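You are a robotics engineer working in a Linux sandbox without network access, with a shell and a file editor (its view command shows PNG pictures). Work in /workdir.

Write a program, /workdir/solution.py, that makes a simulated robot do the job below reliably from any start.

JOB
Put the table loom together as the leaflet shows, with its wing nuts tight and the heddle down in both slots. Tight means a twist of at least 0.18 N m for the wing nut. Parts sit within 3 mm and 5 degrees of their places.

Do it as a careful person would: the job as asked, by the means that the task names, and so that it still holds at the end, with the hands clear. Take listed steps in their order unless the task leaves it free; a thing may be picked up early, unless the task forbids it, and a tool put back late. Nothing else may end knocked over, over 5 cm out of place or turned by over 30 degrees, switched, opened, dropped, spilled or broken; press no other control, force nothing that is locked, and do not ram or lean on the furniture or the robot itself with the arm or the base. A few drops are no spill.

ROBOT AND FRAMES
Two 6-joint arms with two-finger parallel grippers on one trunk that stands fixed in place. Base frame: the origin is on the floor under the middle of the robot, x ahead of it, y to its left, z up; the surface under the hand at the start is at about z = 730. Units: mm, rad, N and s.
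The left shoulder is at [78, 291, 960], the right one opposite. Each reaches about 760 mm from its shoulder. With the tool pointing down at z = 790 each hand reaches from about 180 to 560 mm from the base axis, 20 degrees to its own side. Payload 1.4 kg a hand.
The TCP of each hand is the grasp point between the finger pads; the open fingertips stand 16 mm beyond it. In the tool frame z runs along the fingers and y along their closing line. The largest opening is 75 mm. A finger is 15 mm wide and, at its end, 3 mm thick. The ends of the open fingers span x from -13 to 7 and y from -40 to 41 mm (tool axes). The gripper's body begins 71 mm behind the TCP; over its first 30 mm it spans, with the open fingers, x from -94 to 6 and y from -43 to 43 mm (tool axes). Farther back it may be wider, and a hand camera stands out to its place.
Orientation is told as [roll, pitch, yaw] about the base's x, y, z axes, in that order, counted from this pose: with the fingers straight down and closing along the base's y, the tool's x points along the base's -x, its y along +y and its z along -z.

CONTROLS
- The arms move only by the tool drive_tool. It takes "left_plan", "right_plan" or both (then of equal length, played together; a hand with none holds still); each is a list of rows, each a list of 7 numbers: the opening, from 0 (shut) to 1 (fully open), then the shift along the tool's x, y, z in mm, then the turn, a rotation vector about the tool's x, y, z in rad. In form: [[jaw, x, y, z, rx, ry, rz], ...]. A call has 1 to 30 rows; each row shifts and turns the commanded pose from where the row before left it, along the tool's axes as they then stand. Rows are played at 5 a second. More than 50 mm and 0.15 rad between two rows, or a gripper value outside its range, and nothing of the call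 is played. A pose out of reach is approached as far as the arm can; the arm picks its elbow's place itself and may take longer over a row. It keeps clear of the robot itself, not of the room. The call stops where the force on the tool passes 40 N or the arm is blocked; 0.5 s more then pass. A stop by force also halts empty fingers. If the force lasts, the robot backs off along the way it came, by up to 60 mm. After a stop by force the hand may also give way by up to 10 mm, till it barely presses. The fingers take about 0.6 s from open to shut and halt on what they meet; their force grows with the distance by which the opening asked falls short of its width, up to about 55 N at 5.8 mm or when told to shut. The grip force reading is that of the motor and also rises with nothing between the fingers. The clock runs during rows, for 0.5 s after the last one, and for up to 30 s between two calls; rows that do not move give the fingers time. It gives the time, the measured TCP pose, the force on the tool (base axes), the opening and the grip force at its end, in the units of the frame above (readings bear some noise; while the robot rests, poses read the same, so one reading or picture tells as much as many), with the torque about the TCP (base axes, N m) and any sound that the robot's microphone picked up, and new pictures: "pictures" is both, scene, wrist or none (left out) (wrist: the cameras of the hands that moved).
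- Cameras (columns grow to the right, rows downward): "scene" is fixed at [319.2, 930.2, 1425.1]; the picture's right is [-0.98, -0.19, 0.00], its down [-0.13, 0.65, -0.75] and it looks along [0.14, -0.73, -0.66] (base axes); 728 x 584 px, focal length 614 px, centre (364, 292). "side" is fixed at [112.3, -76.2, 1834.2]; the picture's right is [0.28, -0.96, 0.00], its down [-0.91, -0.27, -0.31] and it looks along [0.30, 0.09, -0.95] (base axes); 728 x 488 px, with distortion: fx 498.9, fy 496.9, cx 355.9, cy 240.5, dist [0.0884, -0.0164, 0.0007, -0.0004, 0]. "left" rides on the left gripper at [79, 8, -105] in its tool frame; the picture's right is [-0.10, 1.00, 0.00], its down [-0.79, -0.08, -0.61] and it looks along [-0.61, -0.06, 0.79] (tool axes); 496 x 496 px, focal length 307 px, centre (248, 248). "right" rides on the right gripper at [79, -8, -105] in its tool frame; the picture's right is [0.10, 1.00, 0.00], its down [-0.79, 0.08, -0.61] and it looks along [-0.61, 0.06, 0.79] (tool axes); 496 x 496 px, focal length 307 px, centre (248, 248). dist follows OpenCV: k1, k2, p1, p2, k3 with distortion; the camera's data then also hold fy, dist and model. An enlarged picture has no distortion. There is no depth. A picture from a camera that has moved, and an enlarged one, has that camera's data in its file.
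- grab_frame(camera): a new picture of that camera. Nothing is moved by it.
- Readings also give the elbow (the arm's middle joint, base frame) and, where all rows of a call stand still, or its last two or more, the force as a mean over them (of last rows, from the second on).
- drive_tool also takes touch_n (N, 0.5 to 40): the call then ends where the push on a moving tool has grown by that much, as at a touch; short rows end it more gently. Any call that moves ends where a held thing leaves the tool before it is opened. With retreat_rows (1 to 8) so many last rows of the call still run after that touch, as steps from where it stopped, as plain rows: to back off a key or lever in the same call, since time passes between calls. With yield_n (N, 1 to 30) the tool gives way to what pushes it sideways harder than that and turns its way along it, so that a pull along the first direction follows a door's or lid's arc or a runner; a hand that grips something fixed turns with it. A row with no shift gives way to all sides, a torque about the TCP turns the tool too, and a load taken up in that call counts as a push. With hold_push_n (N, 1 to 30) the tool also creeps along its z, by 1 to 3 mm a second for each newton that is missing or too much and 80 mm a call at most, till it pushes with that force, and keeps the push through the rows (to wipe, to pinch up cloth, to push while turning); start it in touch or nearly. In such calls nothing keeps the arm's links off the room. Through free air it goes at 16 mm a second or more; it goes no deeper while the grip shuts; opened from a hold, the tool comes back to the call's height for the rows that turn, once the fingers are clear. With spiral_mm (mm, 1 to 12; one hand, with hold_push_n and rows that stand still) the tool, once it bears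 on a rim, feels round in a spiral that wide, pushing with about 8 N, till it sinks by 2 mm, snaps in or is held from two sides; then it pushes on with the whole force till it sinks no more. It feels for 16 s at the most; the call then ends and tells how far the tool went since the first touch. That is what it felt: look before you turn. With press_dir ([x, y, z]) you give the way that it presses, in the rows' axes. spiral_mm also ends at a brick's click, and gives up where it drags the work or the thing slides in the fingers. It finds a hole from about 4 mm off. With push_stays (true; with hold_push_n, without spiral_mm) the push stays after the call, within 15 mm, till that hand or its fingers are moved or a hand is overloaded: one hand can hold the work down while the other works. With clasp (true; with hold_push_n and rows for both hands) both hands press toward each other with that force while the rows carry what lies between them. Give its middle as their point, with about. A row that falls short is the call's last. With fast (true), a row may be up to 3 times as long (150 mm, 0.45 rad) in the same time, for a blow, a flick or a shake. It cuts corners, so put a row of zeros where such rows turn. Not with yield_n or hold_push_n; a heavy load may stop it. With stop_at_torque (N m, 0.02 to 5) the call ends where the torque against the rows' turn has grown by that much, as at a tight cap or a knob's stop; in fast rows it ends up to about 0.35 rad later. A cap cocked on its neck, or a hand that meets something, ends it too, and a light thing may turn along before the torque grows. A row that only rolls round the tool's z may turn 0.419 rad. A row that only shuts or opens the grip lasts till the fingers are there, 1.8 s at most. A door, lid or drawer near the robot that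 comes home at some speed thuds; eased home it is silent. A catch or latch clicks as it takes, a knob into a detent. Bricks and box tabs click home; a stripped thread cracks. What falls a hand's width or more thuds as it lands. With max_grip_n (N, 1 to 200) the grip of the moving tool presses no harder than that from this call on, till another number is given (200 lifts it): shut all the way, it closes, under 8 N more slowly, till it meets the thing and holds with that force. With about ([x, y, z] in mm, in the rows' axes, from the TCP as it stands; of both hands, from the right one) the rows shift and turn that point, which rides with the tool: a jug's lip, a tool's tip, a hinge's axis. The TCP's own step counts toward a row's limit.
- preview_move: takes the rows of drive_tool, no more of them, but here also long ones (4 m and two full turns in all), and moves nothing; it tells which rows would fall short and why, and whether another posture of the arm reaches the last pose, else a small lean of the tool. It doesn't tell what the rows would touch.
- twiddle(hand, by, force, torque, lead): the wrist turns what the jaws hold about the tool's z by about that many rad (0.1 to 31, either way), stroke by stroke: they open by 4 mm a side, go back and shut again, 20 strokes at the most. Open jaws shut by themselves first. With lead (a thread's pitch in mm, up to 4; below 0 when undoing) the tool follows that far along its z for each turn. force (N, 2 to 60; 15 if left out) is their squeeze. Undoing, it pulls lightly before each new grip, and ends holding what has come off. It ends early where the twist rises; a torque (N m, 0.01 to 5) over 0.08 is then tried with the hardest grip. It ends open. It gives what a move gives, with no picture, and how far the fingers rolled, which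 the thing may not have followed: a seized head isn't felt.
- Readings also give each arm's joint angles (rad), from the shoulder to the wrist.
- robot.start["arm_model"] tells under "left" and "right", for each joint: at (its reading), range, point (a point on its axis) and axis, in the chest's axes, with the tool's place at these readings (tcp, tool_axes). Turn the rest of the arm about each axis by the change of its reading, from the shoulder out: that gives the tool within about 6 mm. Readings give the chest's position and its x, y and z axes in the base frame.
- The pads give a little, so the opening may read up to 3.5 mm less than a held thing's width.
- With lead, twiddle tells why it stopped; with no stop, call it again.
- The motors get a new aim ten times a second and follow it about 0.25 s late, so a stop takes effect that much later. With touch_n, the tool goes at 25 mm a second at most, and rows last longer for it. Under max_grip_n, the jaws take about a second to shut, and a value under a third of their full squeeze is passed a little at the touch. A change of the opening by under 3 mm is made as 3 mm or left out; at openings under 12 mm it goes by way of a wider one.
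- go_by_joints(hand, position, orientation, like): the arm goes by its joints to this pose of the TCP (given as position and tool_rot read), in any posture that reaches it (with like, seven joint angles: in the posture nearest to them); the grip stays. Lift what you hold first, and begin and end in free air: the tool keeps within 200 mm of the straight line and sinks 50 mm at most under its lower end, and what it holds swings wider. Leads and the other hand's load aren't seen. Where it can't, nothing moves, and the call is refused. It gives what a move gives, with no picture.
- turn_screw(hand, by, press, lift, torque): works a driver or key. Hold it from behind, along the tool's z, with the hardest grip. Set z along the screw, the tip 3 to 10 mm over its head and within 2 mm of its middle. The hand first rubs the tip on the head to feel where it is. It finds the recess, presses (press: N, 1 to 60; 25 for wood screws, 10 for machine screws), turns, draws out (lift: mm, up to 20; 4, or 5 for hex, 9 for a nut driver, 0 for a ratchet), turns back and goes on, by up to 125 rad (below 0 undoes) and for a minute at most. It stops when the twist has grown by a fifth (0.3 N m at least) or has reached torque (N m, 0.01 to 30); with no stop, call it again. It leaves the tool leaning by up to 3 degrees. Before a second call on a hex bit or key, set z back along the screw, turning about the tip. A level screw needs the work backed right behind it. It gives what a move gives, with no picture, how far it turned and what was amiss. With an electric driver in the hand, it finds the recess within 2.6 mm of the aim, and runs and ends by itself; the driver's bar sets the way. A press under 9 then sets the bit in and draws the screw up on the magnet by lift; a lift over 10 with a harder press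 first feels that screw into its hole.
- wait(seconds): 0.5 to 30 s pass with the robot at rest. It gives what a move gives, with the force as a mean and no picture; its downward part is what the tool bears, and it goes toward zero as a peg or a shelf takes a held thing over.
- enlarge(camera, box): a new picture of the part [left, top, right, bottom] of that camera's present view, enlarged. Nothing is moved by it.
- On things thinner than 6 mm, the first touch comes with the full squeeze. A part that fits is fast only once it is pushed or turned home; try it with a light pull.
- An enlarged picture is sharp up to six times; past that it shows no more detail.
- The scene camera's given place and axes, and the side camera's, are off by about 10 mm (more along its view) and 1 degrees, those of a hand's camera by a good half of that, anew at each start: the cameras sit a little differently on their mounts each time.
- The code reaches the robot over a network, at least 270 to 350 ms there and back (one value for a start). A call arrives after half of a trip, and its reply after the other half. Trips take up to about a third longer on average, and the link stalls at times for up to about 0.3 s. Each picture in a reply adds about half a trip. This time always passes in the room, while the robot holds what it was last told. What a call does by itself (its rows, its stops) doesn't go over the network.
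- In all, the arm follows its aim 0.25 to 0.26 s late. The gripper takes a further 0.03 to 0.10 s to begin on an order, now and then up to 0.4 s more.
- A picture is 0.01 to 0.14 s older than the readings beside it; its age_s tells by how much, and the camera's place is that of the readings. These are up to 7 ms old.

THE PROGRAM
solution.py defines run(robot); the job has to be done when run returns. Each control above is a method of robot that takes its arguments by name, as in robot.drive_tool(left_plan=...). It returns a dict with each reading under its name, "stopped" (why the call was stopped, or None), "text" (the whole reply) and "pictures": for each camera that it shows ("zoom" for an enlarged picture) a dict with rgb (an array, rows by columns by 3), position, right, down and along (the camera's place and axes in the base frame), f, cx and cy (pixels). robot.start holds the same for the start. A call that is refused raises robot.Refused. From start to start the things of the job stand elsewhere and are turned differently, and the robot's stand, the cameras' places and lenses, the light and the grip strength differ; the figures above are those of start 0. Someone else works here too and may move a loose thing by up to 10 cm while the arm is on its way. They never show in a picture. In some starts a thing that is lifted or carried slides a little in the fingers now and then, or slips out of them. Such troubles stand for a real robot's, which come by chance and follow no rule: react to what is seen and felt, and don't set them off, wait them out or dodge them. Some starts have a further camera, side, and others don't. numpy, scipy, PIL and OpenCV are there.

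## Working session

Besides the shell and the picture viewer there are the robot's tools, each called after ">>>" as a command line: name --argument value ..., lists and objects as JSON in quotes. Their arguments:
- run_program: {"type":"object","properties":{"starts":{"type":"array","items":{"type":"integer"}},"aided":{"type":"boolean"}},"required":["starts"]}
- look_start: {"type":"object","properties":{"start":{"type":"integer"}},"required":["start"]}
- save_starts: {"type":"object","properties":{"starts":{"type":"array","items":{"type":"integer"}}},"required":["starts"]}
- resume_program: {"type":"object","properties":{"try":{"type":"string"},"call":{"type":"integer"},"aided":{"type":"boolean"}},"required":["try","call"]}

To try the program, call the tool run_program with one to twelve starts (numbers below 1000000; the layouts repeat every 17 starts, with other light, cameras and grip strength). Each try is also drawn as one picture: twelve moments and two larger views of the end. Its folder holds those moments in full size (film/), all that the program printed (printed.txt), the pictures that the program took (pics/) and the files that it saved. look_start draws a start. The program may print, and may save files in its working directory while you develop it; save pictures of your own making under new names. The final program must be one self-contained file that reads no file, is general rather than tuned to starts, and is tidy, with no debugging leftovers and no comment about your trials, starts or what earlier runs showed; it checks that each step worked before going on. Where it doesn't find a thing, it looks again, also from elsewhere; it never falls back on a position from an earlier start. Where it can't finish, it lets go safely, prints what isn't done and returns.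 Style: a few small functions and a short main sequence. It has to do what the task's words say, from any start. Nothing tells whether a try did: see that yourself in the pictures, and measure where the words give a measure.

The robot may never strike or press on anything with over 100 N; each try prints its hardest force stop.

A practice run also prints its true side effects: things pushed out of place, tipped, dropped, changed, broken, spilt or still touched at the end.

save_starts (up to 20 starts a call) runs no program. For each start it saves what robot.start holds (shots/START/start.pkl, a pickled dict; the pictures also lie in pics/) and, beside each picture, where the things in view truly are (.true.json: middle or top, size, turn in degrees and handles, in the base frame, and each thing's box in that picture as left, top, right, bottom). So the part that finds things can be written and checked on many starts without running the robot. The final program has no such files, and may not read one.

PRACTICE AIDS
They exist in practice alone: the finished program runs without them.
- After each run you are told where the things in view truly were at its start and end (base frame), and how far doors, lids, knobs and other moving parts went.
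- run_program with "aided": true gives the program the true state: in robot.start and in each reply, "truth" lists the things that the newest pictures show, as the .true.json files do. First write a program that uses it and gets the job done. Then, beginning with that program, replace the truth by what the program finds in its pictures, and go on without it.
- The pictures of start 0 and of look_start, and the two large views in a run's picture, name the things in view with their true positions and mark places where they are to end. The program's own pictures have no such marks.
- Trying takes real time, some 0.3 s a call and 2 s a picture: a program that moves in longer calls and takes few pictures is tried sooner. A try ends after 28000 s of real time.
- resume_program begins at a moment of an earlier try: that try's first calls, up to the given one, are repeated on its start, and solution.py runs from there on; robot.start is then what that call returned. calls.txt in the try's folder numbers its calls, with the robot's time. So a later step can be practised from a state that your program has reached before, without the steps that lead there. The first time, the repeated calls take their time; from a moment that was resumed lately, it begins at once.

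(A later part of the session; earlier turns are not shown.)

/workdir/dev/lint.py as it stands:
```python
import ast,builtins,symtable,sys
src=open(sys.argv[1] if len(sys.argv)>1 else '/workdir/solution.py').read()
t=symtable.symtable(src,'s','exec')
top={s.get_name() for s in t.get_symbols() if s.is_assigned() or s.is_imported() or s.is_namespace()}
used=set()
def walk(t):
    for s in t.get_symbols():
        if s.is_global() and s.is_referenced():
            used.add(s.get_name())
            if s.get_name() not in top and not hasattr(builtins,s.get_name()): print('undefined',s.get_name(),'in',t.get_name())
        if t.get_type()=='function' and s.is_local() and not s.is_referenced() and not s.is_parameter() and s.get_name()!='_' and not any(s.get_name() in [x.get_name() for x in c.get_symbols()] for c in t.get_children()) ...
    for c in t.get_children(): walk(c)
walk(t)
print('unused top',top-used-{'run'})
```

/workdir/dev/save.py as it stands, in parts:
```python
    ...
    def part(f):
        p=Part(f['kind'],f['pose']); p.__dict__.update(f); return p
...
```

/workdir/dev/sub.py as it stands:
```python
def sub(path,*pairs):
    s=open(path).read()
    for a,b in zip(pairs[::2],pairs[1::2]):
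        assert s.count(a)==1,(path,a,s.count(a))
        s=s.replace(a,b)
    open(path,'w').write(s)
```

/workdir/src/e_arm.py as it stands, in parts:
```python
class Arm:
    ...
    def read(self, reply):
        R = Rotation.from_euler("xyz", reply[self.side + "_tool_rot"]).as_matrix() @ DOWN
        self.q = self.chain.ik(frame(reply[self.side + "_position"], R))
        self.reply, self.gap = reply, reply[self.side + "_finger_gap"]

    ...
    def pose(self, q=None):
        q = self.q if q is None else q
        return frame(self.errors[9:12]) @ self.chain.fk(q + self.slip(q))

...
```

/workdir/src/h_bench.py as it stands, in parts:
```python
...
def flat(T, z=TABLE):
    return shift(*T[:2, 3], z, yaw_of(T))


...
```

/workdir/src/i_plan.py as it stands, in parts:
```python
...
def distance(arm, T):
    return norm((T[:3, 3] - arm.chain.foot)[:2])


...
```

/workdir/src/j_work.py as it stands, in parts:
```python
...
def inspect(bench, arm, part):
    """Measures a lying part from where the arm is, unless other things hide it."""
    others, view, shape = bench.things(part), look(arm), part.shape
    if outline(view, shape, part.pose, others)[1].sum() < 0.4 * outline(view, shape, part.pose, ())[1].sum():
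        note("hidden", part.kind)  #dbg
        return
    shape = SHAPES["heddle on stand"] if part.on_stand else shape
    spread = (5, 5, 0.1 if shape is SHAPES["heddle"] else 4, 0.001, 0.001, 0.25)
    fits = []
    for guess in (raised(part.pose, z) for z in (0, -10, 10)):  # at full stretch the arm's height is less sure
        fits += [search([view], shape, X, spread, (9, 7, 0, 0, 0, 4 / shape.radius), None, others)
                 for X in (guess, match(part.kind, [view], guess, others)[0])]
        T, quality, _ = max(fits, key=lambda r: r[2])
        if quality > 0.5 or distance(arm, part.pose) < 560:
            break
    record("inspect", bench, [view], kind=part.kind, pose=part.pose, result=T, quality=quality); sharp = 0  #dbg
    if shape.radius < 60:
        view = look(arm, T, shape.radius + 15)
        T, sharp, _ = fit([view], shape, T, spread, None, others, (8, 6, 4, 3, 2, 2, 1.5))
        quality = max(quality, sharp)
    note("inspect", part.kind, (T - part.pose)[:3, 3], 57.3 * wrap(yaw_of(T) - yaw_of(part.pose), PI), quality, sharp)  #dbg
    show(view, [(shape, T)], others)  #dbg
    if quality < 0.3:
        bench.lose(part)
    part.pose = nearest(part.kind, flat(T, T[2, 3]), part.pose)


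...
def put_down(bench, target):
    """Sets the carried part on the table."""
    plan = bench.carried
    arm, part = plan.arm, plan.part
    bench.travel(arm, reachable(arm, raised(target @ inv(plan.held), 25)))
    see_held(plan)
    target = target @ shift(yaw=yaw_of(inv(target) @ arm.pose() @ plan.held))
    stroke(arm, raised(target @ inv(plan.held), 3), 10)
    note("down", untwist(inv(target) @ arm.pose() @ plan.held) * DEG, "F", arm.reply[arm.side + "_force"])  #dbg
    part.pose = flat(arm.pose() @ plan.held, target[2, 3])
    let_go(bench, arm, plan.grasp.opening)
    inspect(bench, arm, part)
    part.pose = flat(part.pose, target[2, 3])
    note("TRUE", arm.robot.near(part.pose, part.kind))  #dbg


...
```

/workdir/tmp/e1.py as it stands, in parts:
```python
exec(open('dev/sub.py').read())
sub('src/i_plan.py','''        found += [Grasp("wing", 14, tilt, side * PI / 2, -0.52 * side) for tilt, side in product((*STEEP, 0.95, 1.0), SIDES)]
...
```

```bash
cd /workdir; cat src/k_nuts.py src/l_far.py src/m_main.py; cat dev/save.py
```

```text
# ---------------------------------------------------------------- tightening

FORK, WIDE, HALF_TURN = 19.0, 48.0, PI + 0.15
FORK_SLANTS = [(0, 0), (0.12, 0), (0.24, 0), (0, -0.1), (0.2, 0.1), (0, -0.2), (0.2, 0.2), (0.1, -0.28)]  # tilt and lean
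TIGHT, FIRM = 0.26, 0.33  # N m beyond the wrist's own friction: the least that counts, and what is aimed at


class Fork:
    """A way to swing a hand half a turn about a nut, with a fingertip on each side of its hub."""

    def __init__(self, arm, nut, tilt, lean):
        out = nut - arm.chain.foot
        heading = np.arctan2(out[1], out[0])
        self.arm, self.nut, self.tilt, self.idle = arm, nut, tilt, [0.08] * 3
        self.lean = rot(lean * np.array([np.sin(heading), -np.cos(heading), 0] if lean > 0 else [0, -1, 0]))
        self.first, self.last = heading + HALF_TURN / 2, heading - HALF_TURN / 2
        self.slack = min(ease(arm, self.pose(h, 11), 0) for h in np.linspace(self.first, self.last, 9))

    def pose(self, heading, rise, turn=0.0):
        return shift(*self.nut + (0, 0, rise), turn) @ frame(R=self.lean) @ tool_pose((0, 0, 0), heading, self.tilt) @ PINCH

    def swing(self, end, gap, **options):
        """Sets the fingers to a gap and turns them to a heading; wide ones keep higher. True if not stopped."""
        arm, middle = self.arm, (self.first + self.last) / 2
        start = middle + wrap(yaw_of(frame(R=self.lean.T) @ arm.pose(arm.goal) @ frame(R=DOWN)) - middle)
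        arm.jaw, rise = gap / 75, 12 if gap == FORK else 21
        path = [arm.joints(self.pose(h, rise)) for h in np.linspace(start, end, int(abs(end - start) / 0.22) + 2)]
        return arm.follow(path, swing=0.27, fast=True, **options)

    def spin(self, wings):
        """Runs the nut down by up to half a turn. Tells how much speaks for its being snug, from 0 to 1."""
        lag = wrap(wings - self.first, PI)
        if abs(lag) > 0.7:
            self.swing(self.first - (-0.2 - lag) % PI, WIDE)
        if not self.swing(self.last, FORK, stop_at_torque=0.2):
            return 1.0 if "torque" in str(self.arm.reply["stopped"]) else 0.65
        self.idle.append(self.arm.reply[self.arm.side + "_wrist_torque"][2])
        return float(self.torque() > 0.13)

    def wrench(self, wings):
        """Pinches the nut across its wing tips and turns it in small steps until it is firm. Gives the torque."""
        arm, start = self.arm, self.last + 0.35 + (wings + PI / 2 - self.last - 0.35) % PI
        self.swing(start, WIDE)
        arm.move(self.pose(start - 0.3, 9.5, 0.3), step=4)
        arm.grip(0)
        span, peak = arm.gap, 0.0
        for turn in np.linspace(0.15, -0.45, 5):
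            arm.move(self.pose(start - 0.3, 9.5, turn))
            note("  step", turn, self.torque(), arm.gap, arm.miss(), arm.reply[arm.side + "_force"])  #dbg
            peak = max(peak, self.torque() * (arm.gap > 25))
            if peak > FIRM or arm.gap < span - 0.5:
                break
        return peak

    def torque(self):
        return self.arm.reply[self.arm.side + "_wrist_torque"][2] - np.median(self.idle)


def best_fork(bench, nut):
    """The most upright fork with ample slack, or else the one with the most."""
    forks = []
    for (tilt, lean), arm in product(FORK_SLANTS, sorted(bench.arms, key=lambda arm: distance(arm, frame(nut)))):
        fork = Fork(arm, nut, tilt, lean)
        forks.append((fork.slack - bench.doubt(arm, fork.pose(fork.first, 0)) / 30, fork))
        if forks[-1][0] > 0.14:
            break
    return max(forks, key=lambda r: r[0])[1]


def see_nut(bench, view, nut):
    """Measures a nut on its bolt. Gives its pose as the view shows it, or None if it is not seen there."""
    bed = bench.locate([view])
    T, quality, _ = max((fit([view], nut.shape, X, (0.4, 0.4, 2, 0.001, 0.001, 0.3), reaches=(4, 3, 2, 1.5))
                         for X in bed @ nut.seat @ turns(16)[:8]), key=lambda r: r[1])
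    show(view, [(nut.shape, T), (bench.loom, bed)], [(nut.shape, T, 0.0)]); record("nut", bench, [view], seat=nut.seat, result=T, quality=quality)  #dbg
    note("nut", quality, (inv(bed) @ T)[2, 3] - 68, 57.3 * yaw_of(T), view.arm.robot.near(T, "nut"))  #dbg
    if quality > 0.33:
        nut.seat = shift(*nut.seat[:2, 3], np.clip((inv(bed) @ T)[2, 3], 68, 74), yaw_of(inv(bed) @ T))
        return bed @ nut.seat


def tighten(bench, nut):
    """Runs a nut down with the fingers as a fork around its wings, then wrenches it until the wrist feels it tight."""
    nut.tightenings += 1
    fork = best_fork(bench, apply(bench.bed.pose, (*nut.seat[:2, 3], 68)))
    arm, snug, torques = fork.arm, 0.0, [0.0]
    note("TIGHTEN", arm.side, fork.tilt, np.arccos(fork.lean[2, 2]), fork.slack, "call", arm.robot.n)  #dbg
    arm.jaw = WIDE / 75
    bench.travel(arm, reachable(arm, raised(fork.pose(fork.first, 21), 35)))
    for step in range(40):
        seen = see_nut(bench, look(arm), nut)
        if seen is None or max(torques) > FIRM or sum(t > TIGHT for t in torques) > 1 or len(torques) > 5:
            break
        fork.nut, height = seen[:3, 3], nut.seat[2, 3] - 68
        if step == 0:
            stroke(arm, fork.pose(fork.first, 33), 12)
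        elif snug >= 1:
            torques.append(fork.wrench(yaw_of(seen)))
            snug = float(torques[-1] > 0.1)
        else:
            snug += fork.spin(yaw_of(seen)) * (height < 2.5) + 0.35 * (height < 0.5)
        note(" turn", snug, arm.miss(), "T", fork.torque(), arm.gap, "t", time.time() % 10000, "call", arm.robot.n)  #dbg
        fork.swing(fork.first, WIDE)
        arm.trim()
    nut.tight = max(torques) > TIGHT and nut.seat[2, 3] < 70.5
    if not nut.tight:
        bench.mishaps.append((arm, arm.pose()))
    arm.move(reachable(arm, raised(arm.pose(), 40)), step=10)
    if seen is None and all(see_nut(bench, view, nut) is None for view in glances(bench, arm, nut)):
        bench.lose(nut)


# ---------------------------------------------------------------- what lies too far

def rake(bench, part):
    """Draws a part that no grasp reaches nearer, with the flat of the shut fingers laid on its top."""
    def laid(hold):
        return frame(part.pose[:3, 3] + (0, 0, part.shape.skin[:, 2].max() + 8.5)) @ hold

    def worth(hold):
        return min(100 * arm.slack(laid(hold)), room(laid(hold), 0, bench.things(part)) - 3)

    arm = min(bench.arms, key=lambda a: distance(a, part.pose))
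    heading = np.arctan2(*(part.pose[:3, 3] - arm.chain.foot)[1::-1])
    hold = max((tool_pose((0, 0, 0), heading + 0.3 * side, tilt) @ shift(yaw=-side * PI / 2) @ shift(8, 0, 5)
                for tilt, side in product(np.arange(0.9, 1.3, 0.025), SIDES)), key=worth)
    count_move(part)
    if worth(hold) < -5:
        raise Trouble(f"the {part.kind} is out of reach")
    note("RAKE", part.kind, arm.side, distance(arm, part.pose), hold[:3, 2], hold[:3, 3], arm.slack(laid(hold)), worth(hold), "call", arm.robot.n)  #dbg
    bench.travel(arm, reachable(arm, raised(laid(hold), 50)))
    arm.grip(0)
    inspect(bench, arm, part)
    stroke(arm, reachable(arm, raised(laid(hold), 28)), 8)
    inspect(bench, arm, part)
    X = frame(np.clip(arm.miss(), -9, 9)) @ laid(hold)
    note("lag", arm.miss())  #dbg
    stroke(arm, X, 5)
    note("laid", (arm.pose() - laid(hold))[:3, 3], "F", arm.reply[arm.side + "_force"]); show(look(arm), [(part.shape, part.pose)])  #dbg
    arm.move(shift(-75 * np.cos(heading), -75 * np.sin(heading), -5) @ X, step=3)
    note("drawn", (arm.pose() - laid(hold))[:3, 3], "F", arm.reply[arm.side + "_force"]); show(look(arm), [(part.shape, part.pose)])  #dbg
    part.pose = flat(frame((arm.pose() - laid(hold))[:3, 3]) @ part.pose)
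    arm.move(raised(arm.pose(), 40), step=6)
    note("TRUE", arm.robot.all())  #dbg
    inspect(bench, arm, part)
    part.pose = flat(part.pose)


def within_reach(bench, bed, slack):
    """Whether, with the bed at that pose, the long parts can be put in and the nuts turned."""
    places = [(kind, bed @ seat) for kind in ("beam", "rail", "shuttle") for seat in SEATS[kind][0]]
    return (all(any(service(arm, *place) > slack for arm in bench.arms) for place in places)
            and all(best_fork(bench, apply(bed, (*at, 68))).slack > slack for at in BOLTS))


def tow(bench, at, way):
    """Hooks a finger behind a bolt and tows the bed that way."""
    def hook(heading, tilt):
        return tool_pose(apply(bench.bed.pose, (*at, 42)), np.arctan2(way[1], way[0]) + heading, tilt) @ shift(5)

    def worth(arm, *how):
        return min(ease(arm, frame(t * way) @ hook(*how), 0) for t in (0, 1.5)) + min(0, room(hook(*how), 12, things) - 8)

    things = bench.things(bench.bed)
    arm, *how = max(product(bench.arms, (PI / 2, -PI / 2), (0, 0.2, -0.2)), key=lambda w: worth(*w))
    note("TOW", at, way, arm.side, how, worth(arm, *how), "call", arm.robot.n)  #dbg
    arm.jaw = 40 / 75
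    bench.travel(arm, reachable(arm, raised(hook(*how), 70)))
    bench.locate([look(arm)])
    stroke(arm, raised(hook(*how), 20), 20)
    arm.grip(12)
    goal, aim = frame(way) @ hook(*how), np.zeros(3)
    for _ in range(4):
        arm.move(frame(aim) @ goal, step=5)
        note("towed", (goal - arm.pose())[:3, 3], "F", arm.reply[arm.side + "_force"])  #dbg
        aim = np.clip(aim + 0.8 * (goal - arm.pose())[:3, 3], -40, 40)
    let_go(bench, arm, 40)
    bench.set_bed(frame(way / 2) @ bench.bed.pose)
    arm.jaw = 1.0
    views = bench.circle_bed(arm, [(400, 0, 0)])
    bench.set_bed(fit(views, SHAPES["bed top"], bench.bed.pose, (20, 20, 1, 0.004, 0.004, 0.2), None, (), (30, 30, 24, 18, 12, 8), "pale")[0])
    bench.locate(views)
    note("bed now", bench.bed.pose[:2, 3], 57.3 * yaw_of(bench.bed.pose)); show(views[0], [(bench.loom, bench.bed.pose)])  #dbg


def bring_bed(bench):
    """If need be, tows the bed until a hand can swing about each of its bolts."""
    def sweep(goal):
        return [(bench.bed.shape, between(start, goal, t) @ shift(yaw=yaw)) for t, yaw in ((0.5, 0.1), (0.5, -0.1), (1, 0))]

    def in_way(goal):
        return [p for p in bench.loose() if any(clearance(*s, p.shape, p.pose) < 12 for s in sweep(goal))]

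    start = bench.bed.pose
    if bench.seated() or within_reach(bench, start, 0.07):
        return
    shifts = sorted(product(range(-120, 50, 10), range(-100, 101, 20)), key=norm)
    goals = list(islice((T for T in (shift(*s) @ start for s in shifts) if within_reach(bench, T, 0.13)), 8))
    if not goals:
        raise Trouble("the bed's bolts are out of reach")
    goal = min(goals, key=lambda T: norm((T - start)[:2, 3]) + sum(p.shape.radius for p in in_way(T)))
    note("bed goal", goal[:2, 3], [p.kind for p in in_way(goal)])  #dbg
    for part in in_way(goal):
        relay(bench, part, SEATS[part.kind][0][0], sweep(goal))
    for _ in range(8):
        ways = [apply(goal, (*at, 0)) - apply(bench.bed.pose, (*at, 0)) for at in BOLTS]
        at, way = max(zip(BOLTS, ways), key=lambda w: norm(w[1]) + w[1] @ bench.bed.pose[:3, :2] @ w[0] / 135)
        tow(bench, at, way * min(1, 40 / norm(way)))
        if within_reach(bench, bench.bed.pose, 0.08):
            return
    raise Trouble("the bed does not come near enough")


def clear_around(bench):
    """Moves away the nuts and blocks that the finished frame would wall in."""
    walls = [(SHAPES[kind], bench.bed.pose @ seat) for kind in ("rail", "beam", "nut") for seat in SEATS[kind][0]]
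    for part in bench.loose("nut", "block"):
        if not bench.seated() and norm((part.pose - bench.bed.pose)[:2, 3]) < 250:
            if not any(take.has_room(bench, take.source, walls) for take in takes(bench, part, part.pose)):
                relay(bench, part, SEATS[part.kind][0][0], [(bench.bed.shape, shift(-40) @ bench.bed.pose)])


# ---------------------------------------------------------------- the job

def open_seats(bench, kind):
    return [s for s in SEATS[kind][0] if all(norm((s - p.seat)[:2, 3]) > 5 for p in bench.seated(kind))]


def install(bench, kind):
    """Brings one more part of a kind to its seat, or else nearer to it."""
    parts, seats = bench.loose(kind), open_seats(bench, kind)
    if not parts:
        raise Trouble(f"a {kind} is not found")
    plans = [[direct_plan(bench, part, part.pose, seat) for seat in seats] for part in parts]
    costs = np.array([[plan.cost if plan else 7 + norm((part.pose - bench.bed.pose @ seat)[:2, 3]) / 500
                       for seat, plan in zip(seats, row)] for part, row in zip(parts, plans)])
    i, j = min(zip(*linear_sum_assignment(costs)), key=lambda ij: costs[ij])
    if plans[i][j]:
        fit_in(bench, plans[i][j])
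    else:
        relay(bench, parts[i], seats[j])


def assemble(bench):
    """Takes the leaflet's steps that are still open, in their order."""
    bring_bed(bench)
    clear_around(bench)
    for kind in SEATS:
        while True:
            slack_nuts = [nut for nut in bench.seated("nut") if not nut.tight and nut.tightenings < 3]
            if slack_nuts:
                tighten(bench, slack_nuts[0])
            elif open_seats(bench, kind):
                install(bench, kind)
            else:
                break
            save(bench, f"bench{bench.arms[0].robot.n}.pkl")  #dbg


def release(bench):
    """Frees the hand after a mishap: what it still holds goes back to where it lay, or onto bare table."""
    arm, plan = bench.busy, bench.carried
    if arm is None:
        return
    bench.mishaps.append((arm, arm.pose()))
    if plan and plan.part.seat is None and arm.gap > 3:
        spots = free_spots(bench, plan.part) if abs(plan.source[2, 3] - TABLE) > 15 or plan.part.kind == "heddle" else []
        with suppress(Trouble):
            put_down(bench, next(drop_spots(bench, plan, spots, arm), plan.source))
    with suppress(Trouble):
        if bench.carried:
            let_go(bench, arm, arm.gap + 15)


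def report(bench):
    missing = [f"{len(open_seats(bench, kind))} x {kind}" for kind in SEATS if open_seats(bench, kind)]
    missing += ["tightening a nut" for nut in bench.seated("nut") if not nut.tight]
    print("Not done: " + ", ".join(missing) if missing else "The loom is put together.")


def run(robot):
    robot = Logged(robot)  #dbg
    bench = Bench(robot)
    for attempt in range(4):
        try:
            bench.explore(attempt)
            save(bench, f"bench{bench.arms[0].robot.n}.pkl")  #dbg
            assemble(bench)
            break
        except Trouble as trouble:
            note("TROUBLE", trouble, "call", robot.n, robot.all())  #dbg
            print(f"Looking again: {trouble}.")
            release(bench)
    for arm in bench.arms:
        with suppress(Trouble):
            bench.park(arm)
    report(bench)
    robot.grab_frame(camera="scene"); note("END", robot.all())  #dbg
def save(bench,name='bench.pkl'):
    def flatten(o): return {k:v for k,v in o.__dict__.items() if k not in('shape','chain','robot','reply','optics')}
    d=dict(arms=[dict(flatten(a),optics=dict(f=a.optics['f'])) for a in bench.arms],chains=[a.chain.__dict__ for a in bench.arms],parts=[flatten(p) for p in bench.parts],bed=flatten(bench.bed),busy=None if bench.busy is None else bench.arms.index(bench.busy),bare=None if bench.bare is None else np.packbits(bench.bare>0))
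    pickle.dump(d,open(name,'wb'))
def restore(robot,path):
    d=pickle.load(open(path,'rb')); b=Bench.__new__(Bench); b.arms=[]
    for fa,fc in zip(d['arms'],d['chains']):
        a=Arm.__new__(Arm); a.__dict__.update(fa); a.chain=Chain.__new__(Chain); a.chain.__dict__.update(fc); a.robot=robot; a.jaw_sent=a.jaw; b.arms.append(a)
    def part(f):
        p=Part(f['kind'],f['pose']); p.__dict__.update(f); return p
    b.parts=[part(f) for f in d['parts']]; b.bed=part(d['bed']); b.busy=None if d['busy'] is None else b.arms[d['busy']]
    [setattr(p,"on_stand",p.kind=="heddle" and abs(p.pose[2,3]-738)<3) for p in b.parts]; b.loom=b.bed.shape; b.carried=None; b.mishaps=[]
    b.bare=np.float32(np.unpackbits(d['bare'])[:GRID[...,0].size].reshape(GRID.shape[:2])) if d.get('bare') is not None else None
    for p in b.seated()[:1]: b.fix(p,p.seat)
    return b
CAP=68*60
class Logged:
    def __init__(s,r,n=0): n or pickle.dump(r.start,open('start.pkl','wb')); s.r=r; s.start=r.start; s.Refused=r.Refused; s.n=n; s.t0=time.time()
    truth=()
    def short(s,t): return f"{t['name'].split()[-1]}{[round(v) for v in t['centre']]} {t['yaw']:.0f}/{t.get('tilt')}"
    def near(s,T,kind=''): return [s.short(t) for t in s.truth if norm(np.array(t['centre'][:2])-T[:2,3])<30 and t['name'].endswith(kind)]
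    def all(s): return '; '.join(s.short(t) for t in s.truth)
    def __getattr__(s,name):
        f=getattr(s.r,name)
        def g(**k):
            out=f(**k); s.n+=1
            if time.time()-s.t0>CAP: note('END CAP',s.all()); raise SystemError('dev cap')
            if out.get('truth') and name=='grab_frame': t=out['truth']; s.truth=t['things'] if isinstance(t,dict) else t
            if name not in('grab_frame','enlarge'):
                extra=[l for l in out['text'].split('\n') if not l.startswith(('left_','right_','clock','chest','stopped')) and 'joints allow' not in l and 'out of reach' not in l]
                extra=[l for l in extra if not l.startswith('stops so far')]
                if extra: note('TEXT',s.n,extra)
                open('replies.txt','a').write(f"#{s.n} {name} {[(a,len(b) if a.endswith('plan') else b) for a,b in k.items()]}\n{out['text']}\n")
            return out
        return g
MID={'bed':39.5,'shuttle':8.5,'riser':7,'rail':16,'beam':11.5,'nut':9,'block':21,'heddle':34}
def true_error(bench,bed):
    """estimate minus truth of the held part's centre, in the true bed's axes; and true tilt"""
    plan=bench.carried; held=plan.held; arm=plan.arm; k=plan.part.kind; T=arm.pose()@held; c=apply(T,(0,0,MID[k]))
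    tb=[t for t in arm.robot.truth if t['name']=='loom bed']; tp=[t for t in arm.robot.truth if t['name'].endswith(k) and norm(np.array(t['centre'])-c)<30]
    if not tb or not tp: return None
    B=shift(*tb[0]['centre'][:2],730,yaw_of(bed)+wrap(np.radians(tb[0]['yaw'])-yaw_of(bed),PI))
    return np.r_[apply(inv(bed),c)-apply(inv(B),tp[0]['centre']),tp[0]['tilt']].round(1)
def record(tag,bench,views,**k):
    arm=views[0].arm
    with open('records.pkl','ab') as f:
        pickle.dump(dict(tag=tag,views=[(v.n,v.gap) for v in views],side=arm.side,bed=bench.bed.pose,parts=[(p.kind,p.pose,p.seat) for p in bench.parts],
            truth=arm.robot.truth,force=arm.reply[arm.side+'_force'],call=arm.robot.n,shown=SHOWN[0],**k),f)
```

View /workdir/tmp/m.png

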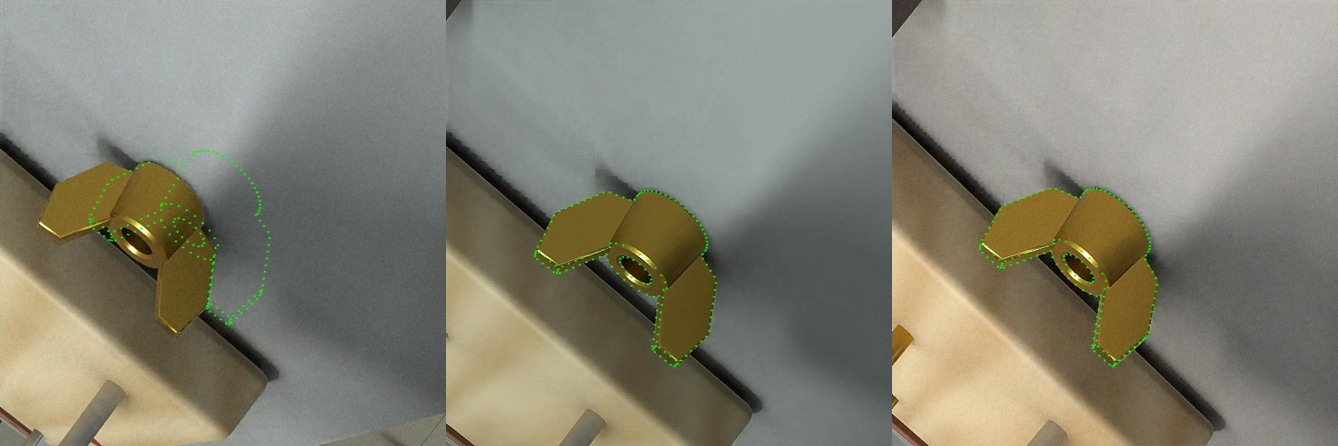

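```bash
cd /workdir; cp -r src tmp/src_043; python - <<'E'
exec(open('dev/sub.py').read())
sub('src/j_work.py', "        if quality > 0.5 or distance(arm, part.pose) < 560:\n", "        if quality > (0.3 if distance(arm, part.pose) < 560 else 0.5):\n")
sub('src/j_work.py', "    part.pose = flat(arm.pose() @ plan.held, target[2, 3])\n", "    part.pose = flat(arm.pose() @ plan.held, max(target[2, 3], (arm.pose() @ plan.held)[2, 3]))\n")
E
./build.sh dev/save.py; python dev/lint.py | grep -v "unused local"; python dev/mock.py 1 10 13 2>&1 | tail
```

```text
unused top {'GRASP', 'restore'}
The loom is put together.
1 calls 504 rows 4300 12 s
The loom is put together.
10 calls 572 rows 4804 25 s
The loom is put together.
13 calls 709 rows 5611 40 s
```

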